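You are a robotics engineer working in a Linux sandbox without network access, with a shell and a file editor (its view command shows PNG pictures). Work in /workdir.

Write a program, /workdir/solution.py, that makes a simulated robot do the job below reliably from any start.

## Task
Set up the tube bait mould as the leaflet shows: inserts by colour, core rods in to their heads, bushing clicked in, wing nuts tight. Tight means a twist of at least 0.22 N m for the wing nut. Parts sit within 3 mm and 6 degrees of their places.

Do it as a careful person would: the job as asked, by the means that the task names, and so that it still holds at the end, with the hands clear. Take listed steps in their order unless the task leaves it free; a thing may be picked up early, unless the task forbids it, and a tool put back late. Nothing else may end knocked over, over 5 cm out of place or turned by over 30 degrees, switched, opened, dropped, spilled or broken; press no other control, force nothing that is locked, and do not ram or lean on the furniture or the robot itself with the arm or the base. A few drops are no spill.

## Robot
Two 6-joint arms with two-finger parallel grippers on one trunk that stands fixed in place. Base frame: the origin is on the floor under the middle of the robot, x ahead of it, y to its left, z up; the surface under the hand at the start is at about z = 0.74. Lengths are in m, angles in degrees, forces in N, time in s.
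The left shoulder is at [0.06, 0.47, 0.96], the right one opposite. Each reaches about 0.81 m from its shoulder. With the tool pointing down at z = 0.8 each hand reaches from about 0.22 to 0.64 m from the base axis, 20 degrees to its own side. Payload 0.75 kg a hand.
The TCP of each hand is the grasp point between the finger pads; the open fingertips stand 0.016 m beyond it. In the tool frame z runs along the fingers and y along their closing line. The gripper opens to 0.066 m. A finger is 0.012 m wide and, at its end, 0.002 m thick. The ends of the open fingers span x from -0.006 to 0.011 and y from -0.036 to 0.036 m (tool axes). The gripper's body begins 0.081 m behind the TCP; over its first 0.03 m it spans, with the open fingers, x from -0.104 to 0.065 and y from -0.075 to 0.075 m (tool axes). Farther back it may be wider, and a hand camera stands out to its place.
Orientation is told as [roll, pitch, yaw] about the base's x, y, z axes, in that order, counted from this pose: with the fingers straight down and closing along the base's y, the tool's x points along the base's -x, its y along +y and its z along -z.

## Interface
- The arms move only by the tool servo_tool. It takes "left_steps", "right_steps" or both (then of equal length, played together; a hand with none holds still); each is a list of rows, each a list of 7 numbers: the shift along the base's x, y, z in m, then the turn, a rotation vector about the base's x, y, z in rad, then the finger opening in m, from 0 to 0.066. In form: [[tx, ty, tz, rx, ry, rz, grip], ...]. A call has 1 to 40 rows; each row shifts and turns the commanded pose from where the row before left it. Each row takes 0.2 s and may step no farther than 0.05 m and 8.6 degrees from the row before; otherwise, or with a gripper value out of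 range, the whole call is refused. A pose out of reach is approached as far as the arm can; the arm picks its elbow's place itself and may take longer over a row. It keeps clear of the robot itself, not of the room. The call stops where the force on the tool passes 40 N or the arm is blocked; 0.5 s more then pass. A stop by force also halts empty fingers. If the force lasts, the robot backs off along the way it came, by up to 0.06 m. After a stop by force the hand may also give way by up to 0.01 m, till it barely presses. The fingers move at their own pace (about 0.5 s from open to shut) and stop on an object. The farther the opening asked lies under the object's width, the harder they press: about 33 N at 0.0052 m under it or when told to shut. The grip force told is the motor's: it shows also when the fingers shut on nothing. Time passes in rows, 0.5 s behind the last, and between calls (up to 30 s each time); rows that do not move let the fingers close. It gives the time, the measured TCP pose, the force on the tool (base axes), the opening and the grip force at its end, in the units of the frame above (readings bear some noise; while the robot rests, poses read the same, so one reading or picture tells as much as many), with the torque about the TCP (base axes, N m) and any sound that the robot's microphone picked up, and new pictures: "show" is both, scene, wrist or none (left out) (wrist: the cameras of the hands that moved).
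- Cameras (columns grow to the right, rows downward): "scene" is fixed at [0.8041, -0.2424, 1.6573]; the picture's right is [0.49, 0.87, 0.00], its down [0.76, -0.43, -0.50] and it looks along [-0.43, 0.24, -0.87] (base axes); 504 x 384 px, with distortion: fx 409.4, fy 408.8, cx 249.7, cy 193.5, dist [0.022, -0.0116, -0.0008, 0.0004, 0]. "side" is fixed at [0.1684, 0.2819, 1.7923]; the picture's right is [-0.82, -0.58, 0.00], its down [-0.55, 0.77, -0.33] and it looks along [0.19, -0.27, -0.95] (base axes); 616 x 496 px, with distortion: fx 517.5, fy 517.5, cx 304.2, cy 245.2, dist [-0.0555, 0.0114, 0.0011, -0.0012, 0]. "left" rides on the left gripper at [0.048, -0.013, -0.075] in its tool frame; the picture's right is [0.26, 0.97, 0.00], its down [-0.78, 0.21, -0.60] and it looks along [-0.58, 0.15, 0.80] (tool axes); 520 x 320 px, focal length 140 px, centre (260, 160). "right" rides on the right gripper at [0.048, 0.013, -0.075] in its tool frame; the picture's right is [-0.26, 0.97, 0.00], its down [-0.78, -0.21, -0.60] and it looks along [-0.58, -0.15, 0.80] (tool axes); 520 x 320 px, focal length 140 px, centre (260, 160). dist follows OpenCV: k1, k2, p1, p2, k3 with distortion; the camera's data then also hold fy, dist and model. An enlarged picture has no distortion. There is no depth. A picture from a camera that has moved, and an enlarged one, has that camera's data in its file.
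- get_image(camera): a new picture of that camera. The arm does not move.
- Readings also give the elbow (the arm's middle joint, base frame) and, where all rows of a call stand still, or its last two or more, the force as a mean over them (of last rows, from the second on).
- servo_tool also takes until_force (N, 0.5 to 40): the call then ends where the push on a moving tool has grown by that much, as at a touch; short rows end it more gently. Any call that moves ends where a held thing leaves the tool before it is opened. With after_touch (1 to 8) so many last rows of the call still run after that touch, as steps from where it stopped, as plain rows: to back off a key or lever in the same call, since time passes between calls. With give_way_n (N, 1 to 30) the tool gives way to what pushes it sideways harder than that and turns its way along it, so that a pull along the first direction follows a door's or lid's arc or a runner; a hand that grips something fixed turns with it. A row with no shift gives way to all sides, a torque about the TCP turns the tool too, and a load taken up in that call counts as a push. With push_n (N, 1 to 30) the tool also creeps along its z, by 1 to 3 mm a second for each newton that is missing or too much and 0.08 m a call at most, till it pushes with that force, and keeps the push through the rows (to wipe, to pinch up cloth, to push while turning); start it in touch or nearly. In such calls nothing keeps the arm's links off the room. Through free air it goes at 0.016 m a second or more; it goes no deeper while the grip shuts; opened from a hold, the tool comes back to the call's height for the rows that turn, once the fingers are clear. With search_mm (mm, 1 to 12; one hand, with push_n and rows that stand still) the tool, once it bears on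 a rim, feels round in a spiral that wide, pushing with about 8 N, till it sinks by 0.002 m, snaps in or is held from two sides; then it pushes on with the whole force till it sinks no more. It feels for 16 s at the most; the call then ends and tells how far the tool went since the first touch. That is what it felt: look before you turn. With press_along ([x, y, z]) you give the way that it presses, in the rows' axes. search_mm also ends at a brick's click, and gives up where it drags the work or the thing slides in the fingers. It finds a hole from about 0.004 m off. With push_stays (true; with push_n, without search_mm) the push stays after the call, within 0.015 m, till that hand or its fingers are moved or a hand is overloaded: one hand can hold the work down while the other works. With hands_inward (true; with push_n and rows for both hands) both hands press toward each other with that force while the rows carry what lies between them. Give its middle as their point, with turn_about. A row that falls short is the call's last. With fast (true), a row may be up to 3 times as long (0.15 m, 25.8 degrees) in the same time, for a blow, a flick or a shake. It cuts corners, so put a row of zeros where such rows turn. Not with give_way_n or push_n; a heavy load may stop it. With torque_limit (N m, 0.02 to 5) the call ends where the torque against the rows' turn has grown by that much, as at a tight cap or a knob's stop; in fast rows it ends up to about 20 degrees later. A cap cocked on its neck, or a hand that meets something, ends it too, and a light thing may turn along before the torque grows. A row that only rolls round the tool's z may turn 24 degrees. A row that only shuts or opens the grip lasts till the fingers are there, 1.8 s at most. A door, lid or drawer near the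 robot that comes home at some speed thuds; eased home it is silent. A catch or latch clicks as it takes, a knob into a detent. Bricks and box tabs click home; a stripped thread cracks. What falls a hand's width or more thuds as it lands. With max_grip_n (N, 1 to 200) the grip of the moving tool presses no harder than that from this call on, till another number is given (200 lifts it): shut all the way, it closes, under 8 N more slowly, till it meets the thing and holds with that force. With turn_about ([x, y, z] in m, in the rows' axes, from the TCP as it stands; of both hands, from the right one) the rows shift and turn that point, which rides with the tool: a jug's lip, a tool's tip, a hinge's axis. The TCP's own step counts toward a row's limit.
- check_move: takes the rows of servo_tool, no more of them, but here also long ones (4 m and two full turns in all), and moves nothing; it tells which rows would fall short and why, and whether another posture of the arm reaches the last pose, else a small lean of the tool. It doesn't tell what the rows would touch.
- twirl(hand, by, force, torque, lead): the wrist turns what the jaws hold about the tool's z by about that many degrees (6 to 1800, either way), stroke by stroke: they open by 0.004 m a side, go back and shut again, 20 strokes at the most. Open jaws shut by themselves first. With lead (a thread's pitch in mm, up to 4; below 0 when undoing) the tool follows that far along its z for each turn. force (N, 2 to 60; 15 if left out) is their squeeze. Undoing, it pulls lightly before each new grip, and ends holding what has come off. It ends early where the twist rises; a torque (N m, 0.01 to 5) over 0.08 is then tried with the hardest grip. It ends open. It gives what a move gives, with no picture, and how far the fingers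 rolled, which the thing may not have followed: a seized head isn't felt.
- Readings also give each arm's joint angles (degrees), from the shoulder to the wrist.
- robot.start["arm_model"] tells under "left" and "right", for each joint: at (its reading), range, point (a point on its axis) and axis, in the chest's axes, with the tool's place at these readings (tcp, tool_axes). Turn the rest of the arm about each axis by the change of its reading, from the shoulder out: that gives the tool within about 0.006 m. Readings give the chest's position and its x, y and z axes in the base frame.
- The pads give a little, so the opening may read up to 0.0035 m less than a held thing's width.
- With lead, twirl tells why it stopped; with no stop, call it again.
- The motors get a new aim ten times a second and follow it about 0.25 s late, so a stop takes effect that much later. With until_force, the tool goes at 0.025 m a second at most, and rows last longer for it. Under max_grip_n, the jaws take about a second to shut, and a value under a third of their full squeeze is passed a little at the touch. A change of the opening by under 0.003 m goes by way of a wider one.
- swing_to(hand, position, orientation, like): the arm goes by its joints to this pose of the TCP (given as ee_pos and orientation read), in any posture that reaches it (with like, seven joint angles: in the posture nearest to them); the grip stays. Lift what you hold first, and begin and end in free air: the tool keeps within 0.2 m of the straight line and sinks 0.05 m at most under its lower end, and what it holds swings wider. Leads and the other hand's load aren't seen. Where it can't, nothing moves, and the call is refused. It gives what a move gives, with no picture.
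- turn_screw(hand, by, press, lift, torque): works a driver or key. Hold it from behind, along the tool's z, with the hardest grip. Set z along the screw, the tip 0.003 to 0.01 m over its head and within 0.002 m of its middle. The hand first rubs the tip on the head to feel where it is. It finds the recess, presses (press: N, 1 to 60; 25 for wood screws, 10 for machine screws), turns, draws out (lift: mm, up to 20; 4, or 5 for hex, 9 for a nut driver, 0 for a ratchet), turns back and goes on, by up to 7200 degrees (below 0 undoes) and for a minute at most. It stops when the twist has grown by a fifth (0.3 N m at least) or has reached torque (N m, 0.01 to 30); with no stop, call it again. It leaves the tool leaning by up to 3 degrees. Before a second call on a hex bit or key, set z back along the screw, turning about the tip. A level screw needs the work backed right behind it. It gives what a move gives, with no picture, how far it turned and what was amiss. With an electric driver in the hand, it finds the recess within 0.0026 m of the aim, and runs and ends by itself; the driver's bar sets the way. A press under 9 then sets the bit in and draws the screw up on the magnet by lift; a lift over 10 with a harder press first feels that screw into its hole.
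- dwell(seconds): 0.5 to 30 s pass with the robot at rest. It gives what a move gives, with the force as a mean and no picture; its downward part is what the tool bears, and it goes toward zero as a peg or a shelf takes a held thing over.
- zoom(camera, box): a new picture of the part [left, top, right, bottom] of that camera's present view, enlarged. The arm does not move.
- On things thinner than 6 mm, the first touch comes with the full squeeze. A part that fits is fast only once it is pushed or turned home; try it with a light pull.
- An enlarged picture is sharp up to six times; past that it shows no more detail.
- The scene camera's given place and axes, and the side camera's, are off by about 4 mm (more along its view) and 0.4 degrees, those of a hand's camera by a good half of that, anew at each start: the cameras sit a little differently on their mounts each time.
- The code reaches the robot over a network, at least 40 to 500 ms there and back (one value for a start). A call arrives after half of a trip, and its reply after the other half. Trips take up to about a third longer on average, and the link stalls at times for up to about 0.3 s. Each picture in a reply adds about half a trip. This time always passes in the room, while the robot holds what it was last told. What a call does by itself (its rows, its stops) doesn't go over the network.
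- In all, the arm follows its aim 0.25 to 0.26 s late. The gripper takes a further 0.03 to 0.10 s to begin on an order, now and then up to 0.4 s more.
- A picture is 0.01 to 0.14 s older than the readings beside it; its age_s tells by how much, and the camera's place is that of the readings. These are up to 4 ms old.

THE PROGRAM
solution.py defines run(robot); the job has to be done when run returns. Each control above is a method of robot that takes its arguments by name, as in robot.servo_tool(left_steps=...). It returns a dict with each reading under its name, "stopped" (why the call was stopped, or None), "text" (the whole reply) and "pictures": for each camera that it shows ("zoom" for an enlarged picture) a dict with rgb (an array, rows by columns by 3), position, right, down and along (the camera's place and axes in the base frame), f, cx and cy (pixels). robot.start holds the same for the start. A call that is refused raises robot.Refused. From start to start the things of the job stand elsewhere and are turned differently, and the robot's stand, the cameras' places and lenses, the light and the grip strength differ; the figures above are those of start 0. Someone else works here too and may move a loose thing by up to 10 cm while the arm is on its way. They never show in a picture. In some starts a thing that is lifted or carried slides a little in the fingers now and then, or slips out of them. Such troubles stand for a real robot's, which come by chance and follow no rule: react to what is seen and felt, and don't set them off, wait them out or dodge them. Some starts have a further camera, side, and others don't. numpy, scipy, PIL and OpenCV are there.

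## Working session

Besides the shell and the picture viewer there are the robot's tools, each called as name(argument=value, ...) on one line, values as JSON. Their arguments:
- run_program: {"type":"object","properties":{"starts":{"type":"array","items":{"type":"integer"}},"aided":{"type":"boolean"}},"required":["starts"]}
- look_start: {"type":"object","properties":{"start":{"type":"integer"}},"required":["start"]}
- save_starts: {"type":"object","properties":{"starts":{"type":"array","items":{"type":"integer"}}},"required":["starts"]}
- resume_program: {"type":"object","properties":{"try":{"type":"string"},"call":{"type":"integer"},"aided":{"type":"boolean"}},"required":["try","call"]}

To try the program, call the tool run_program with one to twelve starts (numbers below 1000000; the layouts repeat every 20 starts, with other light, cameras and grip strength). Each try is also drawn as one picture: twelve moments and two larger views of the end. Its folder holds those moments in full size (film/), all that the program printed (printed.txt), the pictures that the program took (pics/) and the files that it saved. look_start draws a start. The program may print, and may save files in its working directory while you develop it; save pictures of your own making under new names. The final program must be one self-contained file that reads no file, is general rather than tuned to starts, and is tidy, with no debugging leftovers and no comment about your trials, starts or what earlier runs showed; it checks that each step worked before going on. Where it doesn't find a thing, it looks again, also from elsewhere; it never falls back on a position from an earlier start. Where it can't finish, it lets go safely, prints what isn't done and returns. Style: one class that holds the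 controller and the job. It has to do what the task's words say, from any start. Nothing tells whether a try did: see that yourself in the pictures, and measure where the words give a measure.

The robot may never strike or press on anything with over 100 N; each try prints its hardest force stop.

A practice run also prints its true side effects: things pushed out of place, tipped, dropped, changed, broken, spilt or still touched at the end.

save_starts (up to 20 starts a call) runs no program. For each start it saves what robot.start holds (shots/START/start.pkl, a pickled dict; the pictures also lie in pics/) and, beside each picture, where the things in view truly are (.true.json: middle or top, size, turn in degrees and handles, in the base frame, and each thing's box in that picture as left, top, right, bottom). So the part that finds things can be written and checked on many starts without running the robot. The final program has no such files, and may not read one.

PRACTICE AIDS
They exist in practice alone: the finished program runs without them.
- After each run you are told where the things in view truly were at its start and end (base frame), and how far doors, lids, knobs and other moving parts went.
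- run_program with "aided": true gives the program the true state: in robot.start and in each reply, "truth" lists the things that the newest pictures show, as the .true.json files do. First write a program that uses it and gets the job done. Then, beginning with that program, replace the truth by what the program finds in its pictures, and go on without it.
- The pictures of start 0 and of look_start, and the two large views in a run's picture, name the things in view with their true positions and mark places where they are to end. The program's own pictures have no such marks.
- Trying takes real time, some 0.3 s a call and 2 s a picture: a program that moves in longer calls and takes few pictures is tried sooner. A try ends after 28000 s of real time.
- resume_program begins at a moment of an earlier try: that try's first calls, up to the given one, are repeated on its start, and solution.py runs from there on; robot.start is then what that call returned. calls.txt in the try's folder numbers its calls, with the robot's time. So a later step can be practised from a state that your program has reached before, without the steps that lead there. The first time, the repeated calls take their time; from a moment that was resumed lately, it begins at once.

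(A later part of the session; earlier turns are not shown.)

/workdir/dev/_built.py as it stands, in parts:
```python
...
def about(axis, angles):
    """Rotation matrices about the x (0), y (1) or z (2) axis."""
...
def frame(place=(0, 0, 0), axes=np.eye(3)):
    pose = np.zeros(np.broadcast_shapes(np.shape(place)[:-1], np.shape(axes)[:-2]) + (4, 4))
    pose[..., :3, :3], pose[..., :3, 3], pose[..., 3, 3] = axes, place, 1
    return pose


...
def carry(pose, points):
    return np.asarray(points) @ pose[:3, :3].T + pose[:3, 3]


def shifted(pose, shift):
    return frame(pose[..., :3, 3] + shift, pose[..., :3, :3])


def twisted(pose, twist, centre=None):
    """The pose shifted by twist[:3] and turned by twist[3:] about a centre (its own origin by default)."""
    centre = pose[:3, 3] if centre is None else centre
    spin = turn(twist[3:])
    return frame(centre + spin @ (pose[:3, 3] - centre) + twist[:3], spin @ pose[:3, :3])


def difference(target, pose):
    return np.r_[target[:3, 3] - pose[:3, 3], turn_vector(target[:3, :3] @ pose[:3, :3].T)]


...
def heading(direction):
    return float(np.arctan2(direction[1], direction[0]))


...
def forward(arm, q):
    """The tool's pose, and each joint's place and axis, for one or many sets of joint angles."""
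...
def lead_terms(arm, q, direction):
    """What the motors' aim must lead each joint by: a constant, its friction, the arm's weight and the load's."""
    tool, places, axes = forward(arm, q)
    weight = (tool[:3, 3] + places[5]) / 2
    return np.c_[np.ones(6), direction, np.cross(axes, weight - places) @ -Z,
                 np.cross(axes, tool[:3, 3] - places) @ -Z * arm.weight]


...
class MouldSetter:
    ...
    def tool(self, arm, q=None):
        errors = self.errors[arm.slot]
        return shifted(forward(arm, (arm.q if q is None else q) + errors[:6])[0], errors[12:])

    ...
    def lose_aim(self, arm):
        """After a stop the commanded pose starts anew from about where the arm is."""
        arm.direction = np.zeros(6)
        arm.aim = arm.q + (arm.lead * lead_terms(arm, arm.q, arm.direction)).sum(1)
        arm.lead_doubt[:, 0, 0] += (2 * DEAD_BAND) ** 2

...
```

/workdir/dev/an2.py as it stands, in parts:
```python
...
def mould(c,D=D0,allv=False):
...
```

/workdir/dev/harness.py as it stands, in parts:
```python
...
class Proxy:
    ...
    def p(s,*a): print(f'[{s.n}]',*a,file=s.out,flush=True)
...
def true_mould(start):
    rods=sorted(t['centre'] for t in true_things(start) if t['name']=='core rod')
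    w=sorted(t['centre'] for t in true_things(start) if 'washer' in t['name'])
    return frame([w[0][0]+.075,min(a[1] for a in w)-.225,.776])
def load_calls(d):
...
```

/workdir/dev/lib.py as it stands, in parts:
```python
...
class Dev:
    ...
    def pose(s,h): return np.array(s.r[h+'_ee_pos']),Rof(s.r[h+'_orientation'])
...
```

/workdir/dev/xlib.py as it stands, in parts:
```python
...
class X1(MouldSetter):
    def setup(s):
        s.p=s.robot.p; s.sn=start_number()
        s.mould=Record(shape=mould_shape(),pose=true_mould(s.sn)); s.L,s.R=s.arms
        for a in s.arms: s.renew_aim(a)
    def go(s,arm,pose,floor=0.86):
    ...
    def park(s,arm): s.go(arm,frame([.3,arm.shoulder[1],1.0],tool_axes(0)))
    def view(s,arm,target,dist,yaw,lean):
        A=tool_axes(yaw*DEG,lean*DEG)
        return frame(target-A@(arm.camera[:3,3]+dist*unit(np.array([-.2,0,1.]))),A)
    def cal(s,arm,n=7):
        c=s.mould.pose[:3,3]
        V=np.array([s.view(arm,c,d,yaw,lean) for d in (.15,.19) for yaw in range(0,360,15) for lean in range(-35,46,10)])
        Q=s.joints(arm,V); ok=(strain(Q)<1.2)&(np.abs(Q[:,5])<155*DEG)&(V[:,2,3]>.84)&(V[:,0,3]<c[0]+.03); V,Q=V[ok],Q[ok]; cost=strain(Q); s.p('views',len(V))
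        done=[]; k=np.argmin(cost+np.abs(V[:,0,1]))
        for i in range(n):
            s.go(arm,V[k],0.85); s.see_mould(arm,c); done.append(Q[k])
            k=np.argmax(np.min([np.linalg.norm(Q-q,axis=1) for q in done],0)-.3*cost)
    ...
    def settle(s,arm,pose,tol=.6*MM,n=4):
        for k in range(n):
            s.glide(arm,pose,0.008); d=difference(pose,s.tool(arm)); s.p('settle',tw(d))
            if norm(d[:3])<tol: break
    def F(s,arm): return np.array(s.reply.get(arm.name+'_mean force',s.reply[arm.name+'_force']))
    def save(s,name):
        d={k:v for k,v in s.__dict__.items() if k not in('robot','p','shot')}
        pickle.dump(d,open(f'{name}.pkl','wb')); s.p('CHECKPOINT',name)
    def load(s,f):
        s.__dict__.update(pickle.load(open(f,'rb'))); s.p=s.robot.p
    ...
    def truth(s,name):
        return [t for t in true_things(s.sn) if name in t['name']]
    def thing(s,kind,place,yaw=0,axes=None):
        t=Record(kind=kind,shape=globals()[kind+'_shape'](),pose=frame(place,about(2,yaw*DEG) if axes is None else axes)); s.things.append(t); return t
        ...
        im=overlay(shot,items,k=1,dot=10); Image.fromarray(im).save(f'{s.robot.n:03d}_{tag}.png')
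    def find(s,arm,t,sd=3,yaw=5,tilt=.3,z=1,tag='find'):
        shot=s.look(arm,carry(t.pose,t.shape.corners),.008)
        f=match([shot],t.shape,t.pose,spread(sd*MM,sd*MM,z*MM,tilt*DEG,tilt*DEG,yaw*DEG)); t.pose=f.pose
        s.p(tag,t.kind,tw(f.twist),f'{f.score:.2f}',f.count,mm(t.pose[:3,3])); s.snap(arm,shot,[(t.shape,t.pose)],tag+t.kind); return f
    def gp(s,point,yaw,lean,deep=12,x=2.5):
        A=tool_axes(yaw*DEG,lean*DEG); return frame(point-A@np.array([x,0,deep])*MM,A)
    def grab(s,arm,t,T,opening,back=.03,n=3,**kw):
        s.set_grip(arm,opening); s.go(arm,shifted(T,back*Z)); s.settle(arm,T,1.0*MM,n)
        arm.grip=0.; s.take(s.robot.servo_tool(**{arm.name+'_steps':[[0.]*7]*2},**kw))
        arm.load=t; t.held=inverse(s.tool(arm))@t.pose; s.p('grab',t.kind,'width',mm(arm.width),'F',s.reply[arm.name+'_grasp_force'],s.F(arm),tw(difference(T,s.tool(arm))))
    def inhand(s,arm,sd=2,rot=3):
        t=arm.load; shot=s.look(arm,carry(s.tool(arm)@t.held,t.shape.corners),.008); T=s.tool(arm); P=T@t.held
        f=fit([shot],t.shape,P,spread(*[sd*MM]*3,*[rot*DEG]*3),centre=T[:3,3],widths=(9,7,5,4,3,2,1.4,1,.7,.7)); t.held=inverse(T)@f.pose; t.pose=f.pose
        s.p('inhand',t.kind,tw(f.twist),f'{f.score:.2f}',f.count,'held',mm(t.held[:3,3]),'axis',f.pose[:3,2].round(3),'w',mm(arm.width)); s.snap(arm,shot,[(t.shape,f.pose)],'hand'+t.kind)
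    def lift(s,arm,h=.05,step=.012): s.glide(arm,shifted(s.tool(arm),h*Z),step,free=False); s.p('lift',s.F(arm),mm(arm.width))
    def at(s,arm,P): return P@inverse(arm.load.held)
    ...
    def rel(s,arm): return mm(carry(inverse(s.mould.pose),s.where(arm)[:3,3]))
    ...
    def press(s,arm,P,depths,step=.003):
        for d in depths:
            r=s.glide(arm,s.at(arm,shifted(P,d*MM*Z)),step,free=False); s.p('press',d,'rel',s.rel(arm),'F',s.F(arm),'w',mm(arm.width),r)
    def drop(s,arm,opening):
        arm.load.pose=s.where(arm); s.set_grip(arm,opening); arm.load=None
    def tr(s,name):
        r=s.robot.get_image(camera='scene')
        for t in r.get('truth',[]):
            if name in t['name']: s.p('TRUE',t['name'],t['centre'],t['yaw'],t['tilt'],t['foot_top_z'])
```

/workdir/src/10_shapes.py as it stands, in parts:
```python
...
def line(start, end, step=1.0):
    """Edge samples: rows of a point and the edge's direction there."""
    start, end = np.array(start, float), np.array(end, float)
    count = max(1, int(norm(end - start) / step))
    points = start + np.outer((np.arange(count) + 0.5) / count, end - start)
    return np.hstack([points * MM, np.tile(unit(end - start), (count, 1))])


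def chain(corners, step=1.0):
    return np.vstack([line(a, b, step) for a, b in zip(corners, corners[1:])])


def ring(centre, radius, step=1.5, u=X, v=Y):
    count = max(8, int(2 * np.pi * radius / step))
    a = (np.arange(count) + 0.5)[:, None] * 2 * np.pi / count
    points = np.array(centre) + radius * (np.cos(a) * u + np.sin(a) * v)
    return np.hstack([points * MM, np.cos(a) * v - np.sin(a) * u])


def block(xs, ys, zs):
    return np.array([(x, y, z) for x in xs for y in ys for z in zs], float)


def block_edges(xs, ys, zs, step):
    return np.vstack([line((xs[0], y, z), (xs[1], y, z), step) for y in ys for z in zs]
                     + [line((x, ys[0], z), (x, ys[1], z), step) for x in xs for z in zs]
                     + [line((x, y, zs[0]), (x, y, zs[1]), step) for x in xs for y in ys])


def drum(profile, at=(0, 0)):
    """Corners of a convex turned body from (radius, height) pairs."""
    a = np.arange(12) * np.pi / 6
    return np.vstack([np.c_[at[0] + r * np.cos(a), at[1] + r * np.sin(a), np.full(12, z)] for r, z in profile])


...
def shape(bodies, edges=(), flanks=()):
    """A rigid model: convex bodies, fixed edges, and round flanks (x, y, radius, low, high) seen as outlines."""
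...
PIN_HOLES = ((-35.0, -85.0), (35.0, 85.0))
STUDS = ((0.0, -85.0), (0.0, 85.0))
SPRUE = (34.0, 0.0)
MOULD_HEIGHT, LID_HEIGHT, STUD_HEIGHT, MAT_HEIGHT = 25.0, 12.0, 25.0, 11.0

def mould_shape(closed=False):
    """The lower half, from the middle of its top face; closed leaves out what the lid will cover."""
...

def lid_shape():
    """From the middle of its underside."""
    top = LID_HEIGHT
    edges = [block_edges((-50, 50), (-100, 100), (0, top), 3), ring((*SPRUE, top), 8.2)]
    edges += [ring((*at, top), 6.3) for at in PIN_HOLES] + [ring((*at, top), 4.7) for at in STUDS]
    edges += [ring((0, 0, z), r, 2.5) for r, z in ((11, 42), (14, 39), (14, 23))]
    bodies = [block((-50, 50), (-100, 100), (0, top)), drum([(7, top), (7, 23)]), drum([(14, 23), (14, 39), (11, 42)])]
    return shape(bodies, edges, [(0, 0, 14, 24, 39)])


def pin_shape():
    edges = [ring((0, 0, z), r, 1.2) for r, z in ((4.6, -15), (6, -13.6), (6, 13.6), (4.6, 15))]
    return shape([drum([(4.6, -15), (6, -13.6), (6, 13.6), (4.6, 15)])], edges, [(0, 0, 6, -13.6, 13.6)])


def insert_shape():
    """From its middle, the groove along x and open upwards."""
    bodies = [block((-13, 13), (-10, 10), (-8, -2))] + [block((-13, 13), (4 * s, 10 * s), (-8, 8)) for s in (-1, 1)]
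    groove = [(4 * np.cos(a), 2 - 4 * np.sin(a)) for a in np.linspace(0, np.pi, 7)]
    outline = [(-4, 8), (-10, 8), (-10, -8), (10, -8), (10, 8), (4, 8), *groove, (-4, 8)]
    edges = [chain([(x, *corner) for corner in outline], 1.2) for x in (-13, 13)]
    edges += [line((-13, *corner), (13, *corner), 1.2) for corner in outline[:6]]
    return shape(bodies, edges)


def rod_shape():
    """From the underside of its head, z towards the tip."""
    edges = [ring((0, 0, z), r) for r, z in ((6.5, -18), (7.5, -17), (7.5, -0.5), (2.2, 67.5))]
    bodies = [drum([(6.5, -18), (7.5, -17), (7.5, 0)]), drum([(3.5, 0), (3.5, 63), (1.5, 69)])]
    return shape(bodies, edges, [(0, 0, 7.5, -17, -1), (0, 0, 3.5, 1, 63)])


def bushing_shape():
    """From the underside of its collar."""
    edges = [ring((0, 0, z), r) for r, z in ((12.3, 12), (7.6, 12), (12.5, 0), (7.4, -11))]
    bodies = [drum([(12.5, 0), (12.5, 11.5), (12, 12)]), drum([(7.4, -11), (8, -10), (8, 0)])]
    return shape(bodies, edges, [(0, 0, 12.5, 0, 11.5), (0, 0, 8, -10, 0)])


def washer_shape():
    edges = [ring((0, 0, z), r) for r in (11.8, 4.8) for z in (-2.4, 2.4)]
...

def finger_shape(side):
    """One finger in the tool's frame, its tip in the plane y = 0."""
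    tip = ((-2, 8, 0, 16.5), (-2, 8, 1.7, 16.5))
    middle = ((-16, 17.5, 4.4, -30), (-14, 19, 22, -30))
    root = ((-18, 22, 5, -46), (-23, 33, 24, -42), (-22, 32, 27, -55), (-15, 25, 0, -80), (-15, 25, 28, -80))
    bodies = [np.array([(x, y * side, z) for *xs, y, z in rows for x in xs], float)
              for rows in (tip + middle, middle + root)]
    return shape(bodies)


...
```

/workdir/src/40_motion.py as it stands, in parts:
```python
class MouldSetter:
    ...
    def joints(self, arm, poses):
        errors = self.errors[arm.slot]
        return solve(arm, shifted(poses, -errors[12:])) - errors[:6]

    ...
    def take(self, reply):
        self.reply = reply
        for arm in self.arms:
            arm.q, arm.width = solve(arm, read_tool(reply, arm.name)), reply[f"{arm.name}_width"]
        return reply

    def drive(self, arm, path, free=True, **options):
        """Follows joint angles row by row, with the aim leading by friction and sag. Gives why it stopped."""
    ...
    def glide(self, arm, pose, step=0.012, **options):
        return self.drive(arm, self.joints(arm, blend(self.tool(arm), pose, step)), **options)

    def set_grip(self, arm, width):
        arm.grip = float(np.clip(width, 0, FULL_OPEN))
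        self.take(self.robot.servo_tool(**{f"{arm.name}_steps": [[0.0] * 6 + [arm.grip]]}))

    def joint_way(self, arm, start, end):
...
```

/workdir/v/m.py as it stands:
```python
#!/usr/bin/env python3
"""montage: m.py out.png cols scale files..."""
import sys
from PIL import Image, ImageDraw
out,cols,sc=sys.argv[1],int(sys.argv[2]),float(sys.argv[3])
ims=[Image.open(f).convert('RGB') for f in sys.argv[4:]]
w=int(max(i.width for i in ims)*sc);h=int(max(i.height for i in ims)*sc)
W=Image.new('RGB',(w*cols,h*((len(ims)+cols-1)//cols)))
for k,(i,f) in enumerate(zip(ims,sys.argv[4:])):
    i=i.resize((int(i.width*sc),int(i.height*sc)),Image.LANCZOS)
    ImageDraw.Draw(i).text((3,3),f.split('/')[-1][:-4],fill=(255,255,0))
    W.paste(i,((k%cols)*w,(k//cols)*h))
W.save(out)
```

View /workdir/v/a.png

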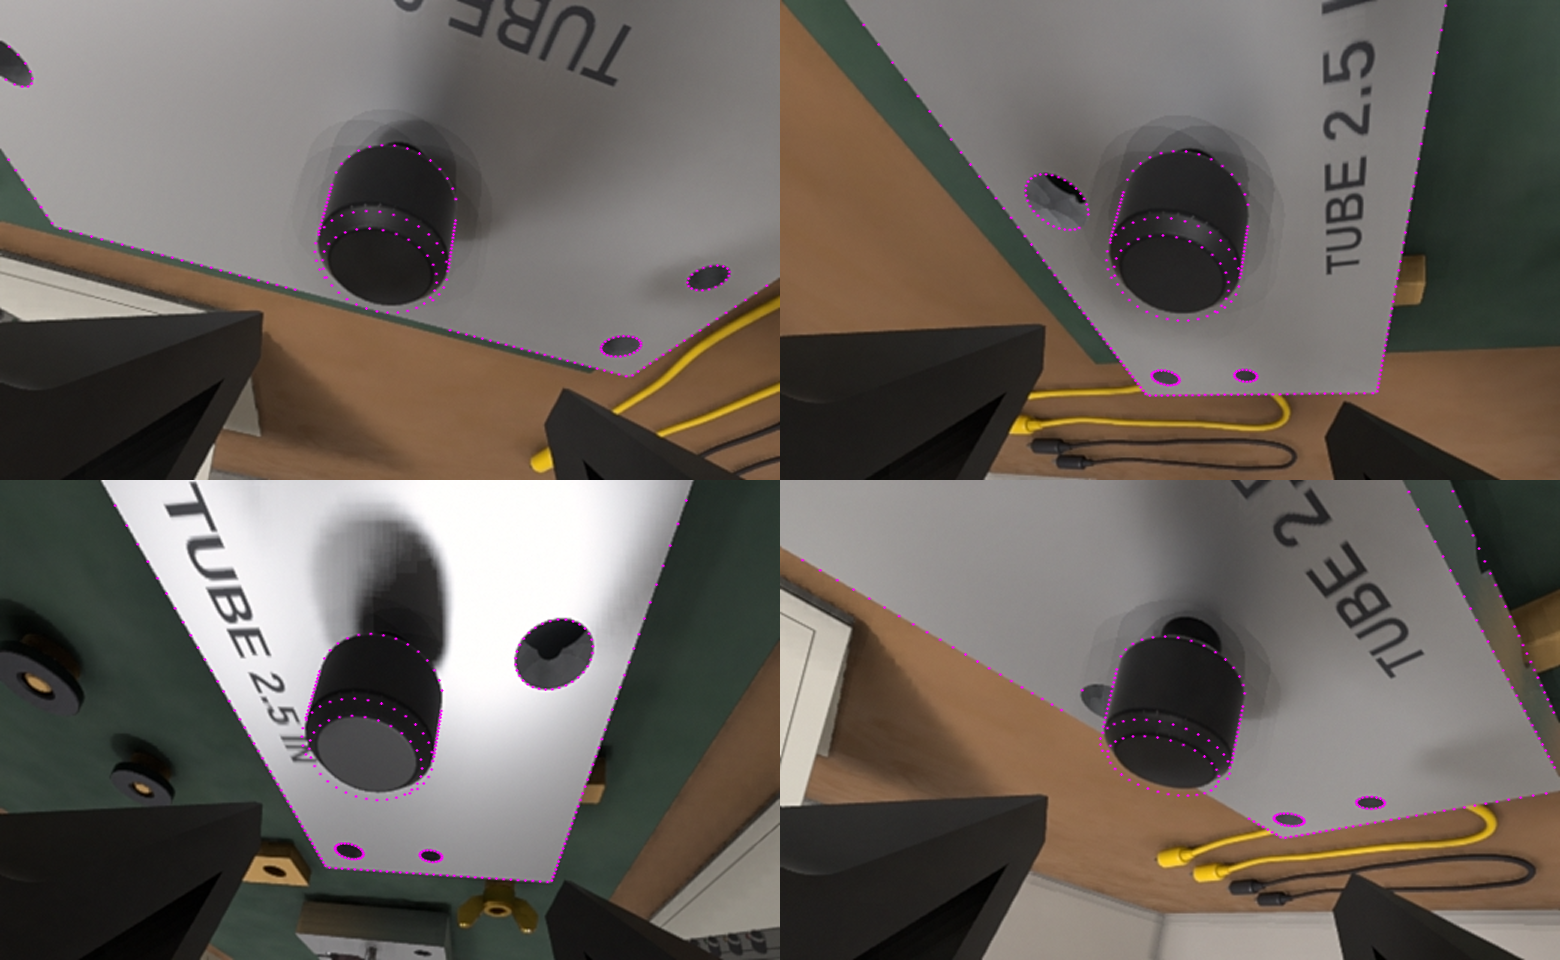

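```bash
cd /workdir; python - <<'EOF'
f='/workdir/src/10_shapes.py'; s=open(f).read()
a=s.index('def lid_shape'); b=s.index('def finger_shape')
s=s[:a]+'''def lid_shape():
    """From the middle of its underside."""
    top, knob = LID_HEIGHT, ((13.7, 23.2), (13.8, 38.8), (10.6, 41.6))
    edges = [block_edges((-50.1, 50.1), (-100.1, 100.1), (0, top), 3), ring((*SPRUE, top), 8.1)]
    edges += [ring((*at, top), 6.0) for at in PIN_HOLES] + [ring((*at, top), 4.5) for at in STUDS]
    edges += [ring((*KNOB, z), r, 2.5) for r, z in knob]
    bodies = [block((-50, 50), (-100, 100), (0, top)), drum([(7, top), (7, 24)], KNOB), drum(knob, KNOB)]
    return shape(bodies, edges, [(*KNOB, 13.8, 24, 38)])


def pin_shape():
    profile = ((4.5, -15), (5.97, -13.4), (5.97, 13.4), (4.5, 15))
    return shape([drum(profile)], [ring((0, 0, z), r, 1.2) for r, z in profile], [(0, 0, 5.95, -13, 13)])


def insert_shape():
    """From its middle, the groove along x and open upwards."""
    bodies = [block((-12.8, 12.8), (-9.7, 9.7), (-7.7, -2.6))]
    groove = [(4 * np.cos(a), 1.5 - 4 * np.sin(a)) for a in np.linspace(0, np.pi, 7)]
    edges = []
    for s in (-1, 1):
        bodies.append(block((-12.8, 12.8), (4.9 * s, 9.8 * s), (-6, 7.5)))
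        rail = [(-12.87, 4.9), (12.87, 4.9), (12.87, 9.86), (-12.87, 9.86), (-12.87, 4.9)]
        edges += [chain([(x, y * s, 7.55) for x, y in rail], 1.2),
                  chain([(12.87 * s, *corner) for corner in [(4, 6), *groove, (-4, 6)]], 1.2),
                  line((-12, 9.7 * s, -7.7), (12, 9.7 * s, -7.7), 1.2),
                  line((12.9 * s, -9, -7.7), (12.9 * s, 9, -7.7), 1.2)]
        edges += [line((x, 9.78 * s, -6.5), (x, 9.78 * s, 7), 1.2) for x in (-12.82, 12.82)]
    return shape(bodies, edges)


def rod_shape():
    """From the underside of its head, z towards the tip."""
    head = ((6.5, -18), (7.1, -17.4), (7.1, -0.3))
    edges = [ring((0, 0, z), r) for r, z in (*head, (2.1, 67.6))]
    bodies = [drum(head), drum([(3.5, -0.3), (3.5, 63), (1.5, 69)])]
    return shape(bodies, edges, [(0, 0, 7.15, -17, -1), (0, 0, 3.55, 1, 63)])


def bushing_shape():
    """From the underside of its collar."""
    edges = [ring((0, 0, z), r) for r, z in ((12.3, 12), (7.6, 12), (12.5, 0), (7.4, -11))]
    bodies = [drum([(12.5, 0), (12.5, 11.5), (12, 12)]), drum([(7.4, -11), (8, -10), (8, 0)])]
    return shape(bodies, edges, [(0, 0, 12.5, 0, 11.5), (0, 0, 8, -10, 0)])


def washer_shape():
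    edges = [ring((0, 0, z * side), r) for r, z in ((11.93, 2.1), (5.15, 2.5)) for side in (-1, 1)]
    return shape([drum([(11.4, -2.5), (11.9, -2.1), (11.9, 2.1), (11.4, 2.5)])], edges)


def nut_shape():
    """From the middle of its underside, the wings along x."""
    wing = [(8.1, 2.6), (13.5, 3.8), (20.3, 11.4), (20.6, 13.9), (19.9, 19.6), (17.4, 21.4), (13.8, 21.4), (7.5, 11.7)]
    hub = ((8.45, 0), (8.45, 9.25), (7, 10.9))
    bodies = [drum(hub)] + [np.array([(x * s, y, z) for x, z in wing for y in (-1.95, 1.95)]) for s in (-1, 1)]
    edges = [ring((0, 0, z), r, 1.2) for r, z in (*hub, (4.65, 10.9))]
    edges += [chain([(x * s, y, z) for x, z in wing]) for s in (-1, 1) for y in (-1.95, 1.95)]
    return shape(bodies, edges, [(0, 0, 8.45, 0, 9.25)])


'''+s[b:]
s=s.replace("SPRUE = (34.0, 0.0)\nMOULD_HEIGHT, LID_HEIGHT, STUD_HEIGHT, MAT_HEIGHT = 25.0, 12.0, 25.0, 11.0","SPRUE, KNOB = (34.0, 0.0), (-3.0, 0.0)\nMOULD_HEIGHT, LID_HEIGHT, STUD_HEIGHT, MAT_HEIGHT = 26.0, 12.5, 25.0, 11.0")
open(f,'w').write(s)
f='/workdir/src/40_motion.py'; s=open(f).read()
s=s.replace('''    def set_grip(self, arm, width):
        arm.grip = float(np.clip(width, 0, FULL_OPEN))
        self.take(self.robot.servo_tool(**{f"{arm.name}_steps": [[0.0] * 6 + [arm.grip]]}))
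''','''    def set_grip(self, arm, width, **options):
        """Moves the fingers, with each joint's aim in the middle of its friction so that the arm stays put."""
        before, arm.direction = arm.aim, np.zeros(6)
        arm.aim = arm.q + (arm.lead * lead_terms(arm, arm.q, arm.direction)).sum(1)
        step = difference(forward(arm, arm.aim)[0], forward(arm, before)[0])
        rows = [[*map(float, step), arm.grip], [0.0] * 6 + [float(np.clip(width, 0, FULL_OPEN))]]
        arm.grip = rows[-1][-1]
        self.take(self.robot.servo_tool(**{f"{arm.name}_steps": rows}, **options))
''')
open(f,'w').write(s)
f='/workdir/dev/harness.py'; s=open(f).read(); s=s.replace('-.225,.776]','-.225,.777]'); open(f,'w').write(s)
f='/workdir/dev/xlib.py'; s=open(f).read()
s=s.replace("arm.grip=0.; s.take(s.robot.servo_tool(**{arm.name+'_steps':[[0.]*7]*2},**kw))","s.set_grip(arm,0,**kw)")
s=s.replace("def find(s,arm,t,sd=3,yaw=5,tilt=.3,z=1,","def find(s,arm,t,sd=3,yaw=5,tilt=.3,z=.4,")
s+='''    def wiggle(s,arm,P,depth,radius,turns=2,yaw=0):
        a=np.linspace(0,2*np.pi*turns,12*turns+1); r=radius*MM*np.minimum(1,a/np.pi/turns*1.2)
        poses=[s.at(arm,twisted(P,np.r_[k*np.cos(b),k*np.sin(b),depth*MM,0,0,yaw*DEG*np.sin(b*1.5)])) for b,k in zip(a,r)]+[s.at(arm,shifted(P,depth*MM*Z))]*2
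        r=s.drive(arm,s.joints(arm,np.array(poses)),free=False); s.p('wiggle',depth,'rel',s.rel(arm),'F',s.F(arm),r)
'''
open(f,'w').write(s)
EOF
cat > dev/exp.py <<'EOF'
from xlib import *
def run(robot):
    J=X1(Proxy(robot)); J.setup(); p=J.p; L,R=J.arms
    if J.sn==1:
        J.park(R); J.cal(L,6); a=L; M=J.mould.pose
        lid=J.thing('lid',carry(M,[.05,.29,-.014]))
        J.go(a,J.view(a,lid.pose[:3,3],.2,-45,10)); J.find(a,lid,yaw=2)
        T=J.gp(carry(lid.pose,[-.003,0,.030]),-45,15,8); J.grab(a,lid,T,.05,.04); a.weight=6.5
        J.glide(a,shifted(T,.01*Z),.004,free=False); J.glide(a,shifted(T,.06*Z)); J.inhand(a)
        P=J.mould.pose
        J.go(a,J.at(a,shifted(P,.034*Z)),.85); J.inhand(a,1,1); J.save('lidover')
        J.settle(a,J.at(a,shifted(P,.028*Z)),.8*MM)
        J.press(a,P,[22,18]); J.wiggle(a,P,16,3,2,1); J.press(a,P,[10,5,0,-4,-8]); J.inhand(a,1,1); J.tr('lid'); a.weight=0
        J.drop(a,.05); J.lift(a,.05); J.tr('lid'); J.save('lidon')
        J.mould.shape=mould_shape(True)
        w=J.thing('washer',carry(M,[-.075,.225,-.0155]))
        J.go(a,J.view(a,w.pose[:3,3],.13,-45,0)); J.find(a,w)
        J.grab(a,w,J.gp(w.pose[:3,3],-45,0,13),.04); J.lift(a,.06); J.inhand(a)
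        P=J.mould.pose@frame([0,.085,.015]); J.go(a,J.at(a,shifted(P,.02*Z)),.85); J.save('washer')
        J.settle(a,J.at(a,shifted(P,.015*Z)),.8*MM); J.press(a,P,[8,2]); J.drop(a,.04); J.lift(a,.05); J.tr('washer')
        n=J.thing('nut',carry(M,[-.075,.335,-.0194]))
        J.go(a,J.view(a,n.pose[:3,3],.13,0,0)); J.find(a,n)
        J.grab(a,n,J.gp(carry(n.pose,[0,0,.005]),0,0,13,0),.035); J.lift(a,.06); J.inhand(a)
        P=J.mould.pose@frame([0,.085,.025],about(2,30*DEG)); J.go(a,J.at(a,shifted(P,.01*Z)),.86); J.inhand(a,1,1); J.settle(a,J.at(a,shifted(P,.003*Z)),.8*MM); J.save('nut')
        J.press(a,P,[-1,-3,-5,-7,-9]); J.inhand(a,1,1); J.save('nuton')
    else:
        J.park(L); J.cal(R,6); a=R; M=J.mould.pose; off=M[:3,3]-true_mould(J.sn)[:3,3]; J.save('cal')
        for name,k in (('purple',-2),('blue',-1)):
            t=J.truth(name)[0]; yaw=(t['yaw']+90-45+90)%180-90+45; o=J.thing('insert',t['centre']+off,yaw)
            J.go(a,J.view(a,o.pose[:3,3],.13,yaw,0)); J.find(a,o); yaw=heading(o.pose[:3,0])/DEG
            J.grab(a,o,J.gp(carry(o.pose,[0,0,.005]),yaw,0,14),.036); J.lift(a,.06); J.inhand(a)
            P=J.mould.pose@frame([-.027,.028*k,.008]); J.go(a,J.at(a,shifted(P,.004*Z)),.85); J.inhand(a,1,1)
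            J.press(a,P,[-5,-10,-13]); J.drop(a,.025); J.lift(a,.05); J.tr(name)
        for k,y in ((-2,-.19),(-1,-.228)):
            o=J.thing('rod',off+[.475-.0255,y,.765],axes=about(1,90*DEG))
            J.go(a,J.view(a,carry(o.pose,[0,0,.02]),.14,0,0)); J.find(a,o,yaw=2)
            J.grab(a,o,J.gp(carry(o.pose,[0,0,-.009]),0,0,13),.03); J.lift(a,.06); J.inhand(a)
            P=J.mould.pose@frame([-.05,.028*k,0],about(1,90*DEG)); P0=shifted(P,-.004*X); J.go(a,J.at(a,shifted(P0,.014*Z)),.85); J.inhand(a,1,1); J.save(f'rod{k}')
            J.settle(a,J.at(a,shifted(P0,.011*Z)),.8*MM); J.press(a,P0,[6,3,0,-2]); J.tr('rod')
            for x in (-2,0,2,4): J.press(a,shifted(P,x*MM*X),[-1])
            J.inhand(a,1,1); J.drop(a,.025); J.lift(a,.05); J.tr('rod'); J.find(a,o,1,1,1,1)
EOF
sed -i "s/if name in t\['name'\]: s.p('TRUE'/if name in t['name'] and abs(t['centre'][1]-s.mould.pose[1,3])<.12: s.p('TRUE'/" dev/xlib.py
```

```text
(no output)
```

run_program(starts=[1,21], aided=true)

```text
start 1: the program ran to its end; ended at 167 s after 85 calls; force stops 0; side effects: tm nut0 is still touched; picture: runs/016_start1/film.png
truly, at the start (base frame, m): guide pin middle [0.537, -0.005, 0.766], turned -32.0 degrees; guide pin middle [0.312, 0.342, 0.766], turned -63.0 degrees; red skirt insert middle [0.379, -0.276, 0.759], turned -136.0 degrees; core rod middle [0.476, -0.19, 0.765], turned -90.0 degrees; gold skirt insert middle [0.394, -0.371, 0.759], turned -54.0 degrees; core rod middle [0.476, -0.228, 0.765], turned -90.0 degrees; green skirt insert middle [0.276, -0.179, 0.759], turned -46.0 degrees; core rod middle [0.476, -0.266, 0.765], turned -90.0 degrees; blue skirt insert middle [0.31, -0.307, 0.759], turned 110.0 degrees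; core rod middle [0.476, -0.304, 0.765], turned -90.0 degrees; purple skirt insert middle [0.354, -0.225, 0.759], turned 144.0 degrees; core rod middle [0.476, -0.342, 0.765], turned -90.0 degrees; tube mould lid middle [0.485, 0.29, 0.784], turned -90.0 degrees; clamp washer middle [0.36, 0.225, 0.761], turned -90.0 degrees; clamp washer middle [0.36, 0.275, 0.761], turned -90.0 degrees; sprue bushing middle [0.425, -0.132, 0.762], turned -101.0 degrees
truly, at the end (base frame, m): guide pin middle [0.537, -0.005, 0.766], turned -32.0 degrees; guide pin middle [0.312, 0.342, 0.766], turned -63.0 degrees; red skirt insert middle [0.379, -0.276, 0.759], turned -136.0 degrees; core rod middle [0.476, -0.19, 0.765], turned -90.0 degrees; gold skirt insert middle [0.394, -0.371, 0.759], turned -54.0 degrees; core rod middle [0.476, -0.228, 0.765], turned -90.0 degrees; green skirt insert middle [0.276, -0.179, 0.759], turned -46.0 degrees; core rod middle [0.476, -0.266, 0.765], turned -90.0 degrees; blue skirt insert middle [0.31, -0.307, 0.759], turned 110.0 degrees; core rod middle [0.476, -0.304, 0.765], turned -90.0 degrees; purple skirt insert middle [0.354, -0.225, 0.759], turned 144.0 degrees; core rod middle [0.476, -0.342, 0.765], turned -90.0 degrees; tube mould lid middle [0.435, 0.0, 0.798], turned -90.0 degrees; clamp washer middle [0.434, 0.086, 0.792], turned -90.0 degrees; clamp washer middle [0.36, 0.275, 0.761], turned -90.0 degrees; sprue bushing middle [0.425, -0.132, 0.762], turned -101.0 degrees

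start 21: the program ran to its end; ended at 187 s after 119 calls; force stops 0; side effects: none; picture: runs/016_start21/film.png
truly, at the start (base frame, m): guide pin middle [0.537, -0.005, 0.766], turned -33.0 degrees; guide pin middle [0.312, 0.342, 0.766], turned -63.0 degrees; red skirt insert middle [0.379, -0.276, 0.759], turned -136.0 degrees; core rod middle [0.475, -0.19, 0.765], turned -90.0 degrees; gold skirt insert middle [0.394, -0.371, 0.759], turned -54.0 degrees; core rod middle [0.475, -0.228, 0.765], turned -90.0 degrees; green skirt insert middle [0.276, -0.179, 0.759], turned -46.0 degrees; core rod middle [0.475, -0.266, 0.765], turned -90.0 degrees; blue skirt insert middle [0.31, -0.307, 0.759], turned 110.0 degrees; core rod middle [0.475, -0.304, 0.765], turned -90.0 degrees; purple skirt insert middle [0.354, -0.225, 0.759], turned 144.0 degrees; core rod middle [0.475, -0.342, 0.765], turned -90.0 degrees; tube mould lid middle [0.485, 0.29, 0.784], turned -90.0 degrees; clamp washer middle [0.36, 0.225, 0.761], turned -90.0 degrees; clamp washer middle [0.36, 0.275, 0.761], turned -90.0 degrees; sprue bushing middle [0.425, -0.132, 0.762], turned -101.0 degrees
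truly, at the end (base frame, m): guide pin middle [0.537, -0.005, 0.766], turned -32.0 degrees; guide pin middle [0.312, 0.342, 0.766], turned -63.0 degrees; red skirt insert middle [0.379, -0.276, 0.759], turned -136.0 degrees; core rod middle [0.411, -0.055, 0.777], turned -90.0 degrees; gold skirt insert middle [0.394, -0.371, 0.759], turned -54.0 degrees; core rod middle [0.382, -0.028, 0.776], turned -85.0 degrees; green skirt insert middle [0.276, -0.179, 0.759], turned -46.0 degrees; core rod middle [0.476, -0.266, 0.765], turned -90.0 degrees; blue skirt insert middle [0.408, -0.028, 0.779], turned 90.0 degrees; core rod middle [0.476, -0.304, 0.765], turned -90.0 degrees; purple skirt insert middle [0.408, -0.056, 0.775], turned 90.0 degrees; core rod middle [0.476, -0.342, 0.765], turned -90.0 degrees; tube mould lid middle [0.485, 0.29, 0.784], turned -90.0 degrees; clamp washer middle [0.36, 0.225, 0.761], turned -90.0 degrees; clamp washer middle [0.36, 0.275, 0.761], turned -90.0 degrees; sprue bushing middle [0.425, -0.132, 0.762], turned -101.0 degrees
```

```bash
cd /workdir; for d in 1 21; do grep -av -e '] go' -e '] cal' -e get_image -e settle -e '] lift' runs/016_start$d/log.txt | cut -c1-150; echo; done; python v/m.py v/a.png 4 0.75 $(ls runs/016_start1/0*.png | tail -6) $(ls runs/016_start21/0*.png | tail -6)
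```

```text
[3] views 130
[18] find lid [-0.1  0.3 -0.5]mm [-0.06 -0.13 -0.22]deg 0.84 352 [489.  289.8 762.7]
[23] grab lid width 27.5 F 33.3 [-1.8 -0.4 -0.1] [-0.1  0.2  0.2]mm [ 0.03 -0.06  0.01]deg
[26] inhand lid [-0.6  0.   0.5]mm [-0.06  0.39  0.05]deg 0.81 207 held [ 8.8  1.6 36.7] axis [ 0.002 -0.002  1.   ] w 27.5
[28] inhand lid [ 0.1 -0.  -3.1]mm [ 0.44  0.47 -0.06]deg 0.81 207 held [10.   1.6 39.6] axis [0.005 0.002 1.   ] w 27.5
[28] CHECKPOINT lidover
[30] press 22 rel [ 0.4  0.7 23.5] F [-1.4  1.6 -2.8] w 27.5 None
[31] press 18 rel [ 0.5  0.5 19.4] F [ 0.3  0.5 -2.7] w 27.5 None
[32] wiggle 16 rel [-0.1  1.1 13.1] F [ 11.3 -12.7  -9.5] None
[33] press 10 rel [-0.9  0.5 11.1] F [-0.8  1.3 -3.3] w 27.5 None
[34] press 5 rel [-1.   1.   5.1] F [-2.7  3.2 -3.9] w 27.5 None
[35] press 0 rel [-0.6 -0.   1.9] F [ 0.7  0.  -2.2] w 27.5 None
[36] press -4 rel [ 0.1 -0.5  0.5] F [-2.9  2.4  4.4] w 27.5 None
[37] press -8 rel [ 0.5 -1.1  0.4] F [-4.7  6.3  7.4] w 27.5 None
[38] inhand lid [-0.  -0.1 -0.3]mm [0.3  0.07 0.06]deg 0.81 206 held [10.1  1.6 39.8] axis [-0.001  0.     1.   ] w 27.5
[39] TRUE tube mould lid [0.436, -0.001, 0.798] -90.0 0 [0.777, 0.819]
[42] TRUE tube mould lid [0.436, -0.001, 0.798] -90.0 0 [0.777, 0.819]
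[42] CHECKPOINT lidon
[44] find washer [ 0.1 -0.8  0.1]mm [-0.01 -0.    0.  ]deg 0.79 76 [364.  224.  761.9]
[51] grab washer width 22.9 F 33.0 [ 1.7 -0.9  0.9] [ 0.9 -0.   1.1]mm [ 0.1  -0.18  0.28]deg
[53] inhand washer [-0.6 -0.3  0.8]mm [-1.55  1.58  0.05]deg 0.76 78 held [ 2.1 -0.4 11.1] axis [0.026 0.027 0.999] w 22.9
[55] CHECKPOINT washer
[59] press 8 rel [ 0.1 84.5 23.6] F [ 0.3 -0.2  2.7] w 22.9 None
[60] press 2 rel [ 0.2 84.5 16.7] F [-2.   2.9  3.1] w 22.9 None
[63] TRUE clamp washer [0.435, 0.085, 0.792] -90.0 0 [0.79, 0.795]
[65] find nut [ 0.1 -0.2  0.5]mm [-0.07  0.   -0.36]deg 0.75 188 [364.3 334.6 758.4]
[72] grab nut width 15.8 F 33.4 [ 0.3 -0.1  0.9] [ 0.3 -0.7  0.8]mm [ 0.   -0.02 -0.17]deg
[74] inhand nut [-0.2  0.3  1.4]mm [ 0.33  0.04 -0.57]deg 0.71 157 held [-0.2 -0.3 15.8] axis [-0.001 -0.005  1.   ] w 15.8
[77] inhand nut [ 0.  -0.2  0.4]mm [0.47 0.55 0.59]deg 0.70 156 held [-0.  -0.3 15.3] axis [ 0.011 -0.007  1.   ] w 15.8
[79] CHECKPOINT nut
[80] press -1 rel [ 0.3 85.2 25.1] F [-5.2  4.6  4.1] w 15.7 None
[81] press -3 rel [ 0.4 85.  25. ] F [-10.6  11.4   6.5] w 15.3 None
[82] press -5 rel [ 0.4 85.  25. ] F [-7.5  7.3  9.6] w 15.3 None
[83] press -7 rel [ 0.5 85.  25. ] F [-1.8  1.6 15. ] w 15.3 None
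[84] press -9 rel [ 0.6 85.  25. ] F [-3.2  3.5 17.2] w 15.3 None
[85] inhand nut [ 0.6 -0.9  0.2]mm [ 0.31  0.28 -1.49]deg 0.39 138 held [-0.  -1.3 15.1] axis [ 0.001 -0.007  1.   ] w 15.3
[85] CHECKPOINT nuton

[3] views 128
[16] CHECKPOINT cal
[18] find insert [ 0.4 -0.1 -0.2]mm [ 0.01  0.01 -0.72]deg 0.65 126 [ 357.9 -224.6  759.5]
[25] grab insert width 19.1 F 21.8 [0.9 2.4 0.6] [-0.4  0.2 -0.6]mm [0.03 0.15 0.13]deg
[27] inhand insert [ 1.1 -0.2 -0.1]mm [0.41 0.41 0.04]deg 0.62 129 held [ 2.  -0.3 19.7] axis [ 0.012 -0.008  1.   ] w 19.1
[30] inhand insert [0.2 0.  0.1]mm [-0.15  0.57  0.37]deg 0.63 130 held [ 2.  -0.4 19.6] axis [0.013 0.005 1.   ] w 19.1
[31] press -5 rel [-26.3 -55.9   4.6] F [ 7.5  7.6 -2.1] w 19.1 None
[32] press -10 rel [-26.3 -56.   -1.2] F [1.7 1.2 2.4] w 19.1 None
[33] press -13 rel [-26.7 -55.9  -2.2] F [-7.6 -9.9  2.7] w 19.1 None
[36] TRUE purple skirt insert [0.408, -0.056, 0.775] 90.0 0 [0.767, 0.783]
[39] find insert [ 1.  -0.1  0.2]mm [ 0.02 -0.04 -0.61]deg 0.62 131 [ 314.5 -306.6  759.9]
[46] grab insert width 19.2 F 21.8 [-1.6  0.   0.7] [ 1.  -0.3  0.5]mm [-0.08 -0.02  0.  ]deg
[48] inhand insert [0.2 0.  0.2]mm [1.4  0.57 0.09]deg 0.63 132 held [ 1.4 -0.2 18.3] axis [ 0.005 -0.027  1.   ] w 19.2
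[50] inhand insert [ 0.3 -0.1 -0.5]mm [-0.21  0.31  0.41]deg 0.66 138 held [ 1.2 -0.3 18.8] axis [0.002 0.004 1.   ] w 19.2
[51] press -5 rel [-25.5 -28.1   4.3] F [6.1 7.9 6.1] w 19.2 None
[52] press -10 rel [-26.5 -28.    2.4] F [0.5 0.3 8.1] w 19.2 None
[53] press -13 rel [-26.5 -27.9   2.3] F [-5.1 -7.4  8.4] w 19.2 None
[56] TRUE blue skirt insert [0.409, -0.028, 0.78] 90.0 28 [0.766, 0.793]
[59] find rod [ 1.2  0.3 -0. ]mm [-0.   -0.03 -0.1 ]deg 0.75 129 [ 454.2 -189.2  765.7]
[66] grab rod width 13.8 F 21.7 [-2.7 -1.4  0.3] [-1.7 -0.7 -0.5]mm [-0.17  0.08  0.29]deg
[68] inhand rod [ 2.   0.1 -0.6]mm [ 0.12  2.42 -0.87]deg 0.75 105 held [-6.1 -0.6 14.3] axis [ 0.999 -0.022 -0.046] w 13.8
[71] inhand rod [-0.   0.2  0.7]mm [0.04 0.38 0.37]deg 0.64 103 held [-6.  -0.4 13.6] axis [ 1.    -0.003 -0.009] w 13.8
[71] CHECKPOINT rod-2
[76] press 6 rel [-54.4 -56.9   4.5] F [-2.4 -2.   1.4] w 13.8 None
[77] press 3 rel [-54.  -56.1   2.8] F [0.3 0.5 1.7] w 13.8 None
[78] press 0 rel [-53.7 -56.    0.7] F [-6.3 -8.2  1.3] w 13.8 None
[79] press -2 rel [-53.6 -56.4  -1.3] F [ 0.2 -1.6  3.9] w 13.8 None
[80] TRUE core rod [0.406, -0.056, 0.777] -89.0 89 [0.767, 0.787]
[81] press -1 rel [-53.3 -56.   -1.3] F [-6.5 -6.3  4.7] w 13.8 None
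[82] press -1 rel [-50.9 -56.1  -1.2] F [-6.3 -7.9  1.4] w 13.8 None
[83] press -1 rel [-49.3 -56.2  -1.3] F [-7.  -8.   1.8] w 13.8 None
[84] press -1 rel [-49.2 -56.1  -1.4] F [-9.4 -9.   2.6] w 13.8 None
[85] inhand rod [-0.2 -0.1  0.5]mm [-0.02  0.05  0.1 ]deg 0.62 119 held [-5.8 -0.5 13.1] axis [ 1.     0.    -0.006] w 13.8
[88] TRUE core rod [0.41, -0.055, 0.777] -90.0 90 [0.768, 0.786]
[89] find rod [-0.9  0.1 -0.9]mm [ 0.   -0.34 -0.  ]deg 0.68 149 [388.2 -55.2 775.9]
[92] find rod [1.3 0.6 0.1]mm [-0.   -0.09 -0.11]deg 0.75 129 [ 454.4 -227.   765.8]
[98] grab rod width 13.4 F 21.3 [3.7 1.9 0.2] [-0.2 -0.1 -0.2]mm [-0.25  0.02 -0.12]deg
[100] inhand rod [ 2.1 -0.3 -0.5]mm [-0.16  2.22 -0.61]deg 0.76 97 held [-7.9 -0.7 14. ] axis [ 0.999 -0.012 -0.037] w 13.4
[103] inhand rod [ 0.3 -0.1 -0.4]mm [-0.03 -0.25  0.24]deg 0.66 96 held [-8.3 -0.8 14.3] axis [ 1.    -0.004  0.009] w 13.4
[103] CHECKPOINT rod-1
[106] press 6 rel [-53.5 -28.1   6.4] F [2.  1.2 4.6] w 13.4 None
[107] press 3 rel [-53.9 -28.2   2.9] F [-6.3 -9.7  3.7] w 13.4 None
[108] press 0 rel [-53.5 -28.    1. ] F [0.4 0.7 5.1] w 13.4 None
[109] press -2 rel [-53.7 -28.6  -1.5] F [-4.6 -6.8  1.8] w 13.4 None
[110] TRUE core rod [0.41, -0.055, 0.777] -90.0 90 [0.768, 0.786]
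[110] TRUE core rod [0.405, -0.028, 0.784] -87.0 80 [0.767, 0.801]
[111] press -1 rel [-51.9 -27.6  -0.6] F [ -6.6 -10.1  -0.3] w 13.4 None
[112] press -1 rel [-49.4 -27.6  -0.3] F [ -7.7 -11.5   2.6] w 13.4 None
[113] press -1 rel [-49.4 -27.7  -0.4] F [-0.8 -1.9  3.9] w 13.4 None
[114] press -1 rel [-49.3 -26.9  -1.6] F [-10.7 -12.4   3.3] w 13.4 None
[115] inhand rod [-0.5 -0.2  0.2]mm [-0.06 -0.58 -0.29]deg 0.62 107 held [-7.9 -1.  14. ] axis [ 1.    -0.017  0.002] w 13.4
[118] TRUE core rod [0.411, -0.055, 0.777] -90.0 90 [0.768, 0.786]
[118] TRUE core rod [0.382, -0.028, 0.776] -85.0 65 [0.749, 0.802]
[119] find rod [-0.5  0.8 -0.4]mm [ 0.   -0.08 -1.4 ]deg 0.35 150 [387.7 -25.7 775.6]
```

View /workdir/v/a.png

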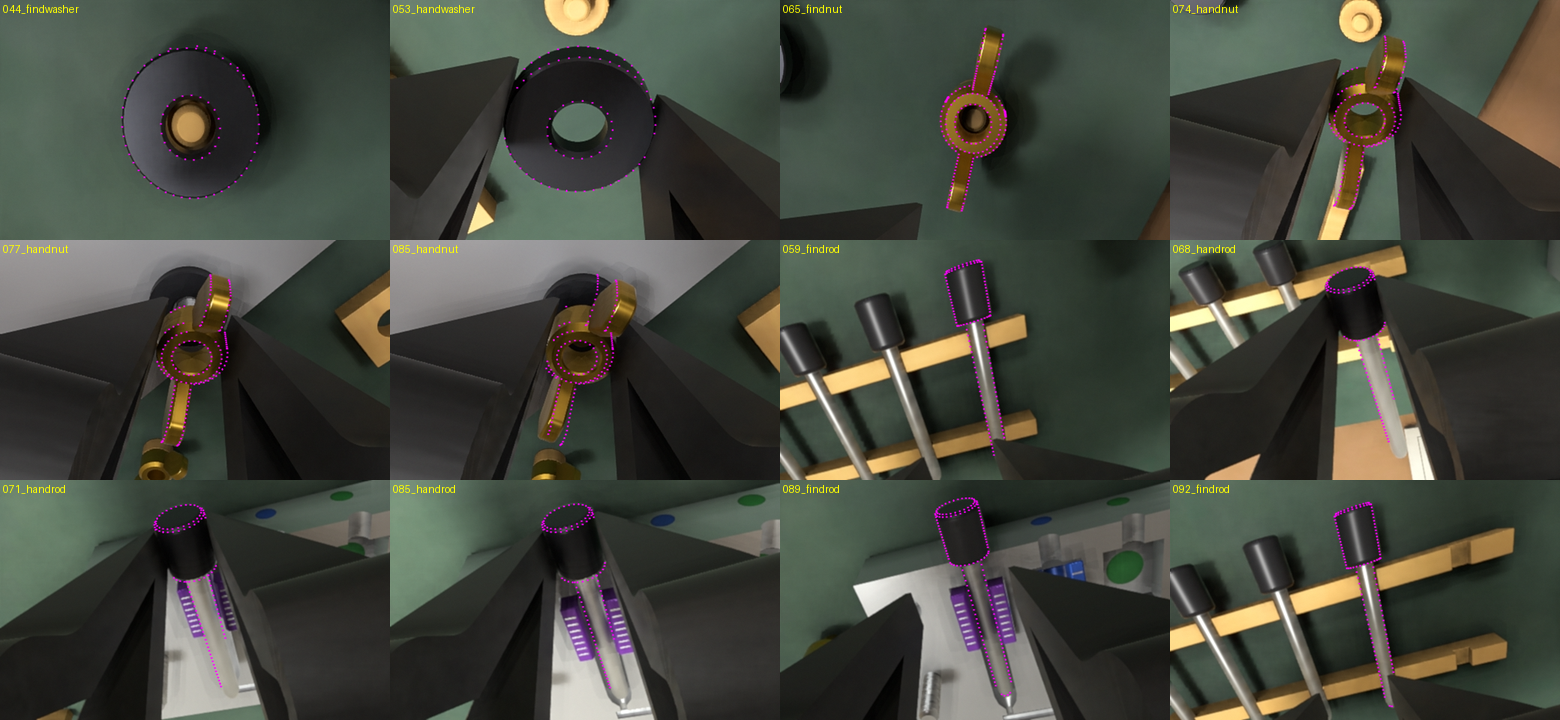

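```bash
cd /workdir; cat > dev/exp.py <<'EOF'
from xlib import *
def run(robot):
    J=X1.__new__(X1); J.robot=Proxy(robot,79); J.load('/workdir/runs/016_start1/nut.pkl'); p=J.p; a=J.L; n=a.load
    P=J.mould.pose@frame([0,.085,.025],about(2,30*DEG)); J.press(a,P,[-1,-2])
    def rot(P,a0,a1,z0,z1):
        k=int(abs(a1-a0)/6)+1
        poses=[J.at(a,twisted(P,np.r_[0,0,(z0+(z1-z0)*t)*MM,0,0,(a0+(a1-a0)*t)*DEG])) for t in np.arange(1,k+1)/k]
        r=J.drive(a,J.joints(a,np.array(poses)),free=False); p('rot',a1,J.rel(a),J.F(a),J.reply['left_ft_torque'],mm(a.width),r,(a.q/DEG).round())
    for k in range(4): rot(P,-40*k,-40*(k+1),-2-.2*k,-2.2-.2*k)
    J.inhand(a,1,2)
    J.drop(a,.03); J.lift(a,.04); J.find(a,n,1,5,2,2); J.save('started')
    T=J.gp(carry(n.pose,[0,0,.006]),heading(n.pose[:3,0])/DEG+180,0,13,0); p((J.joints(a,T)/DEG).round())
    J.go(a,shifted(T,.03*Z),.83); J.settle(a,T,1*MM)
    r=J.take(J.robot.twirl(hand='left',by=720,lead=1.25,force=15,torque=.25)); p(r['text'][:300],mm(J.tool(a)[:3,3]-T[:3,3]),(a.q/DEG).round(),r['clock'])
    a.grip=a.width; J.lose_aim(a); J.set_grip(a,.03); J.lift(a,.04); J.find(a,n,1,30,2,2)
EOF
```

```text
(no output)
```

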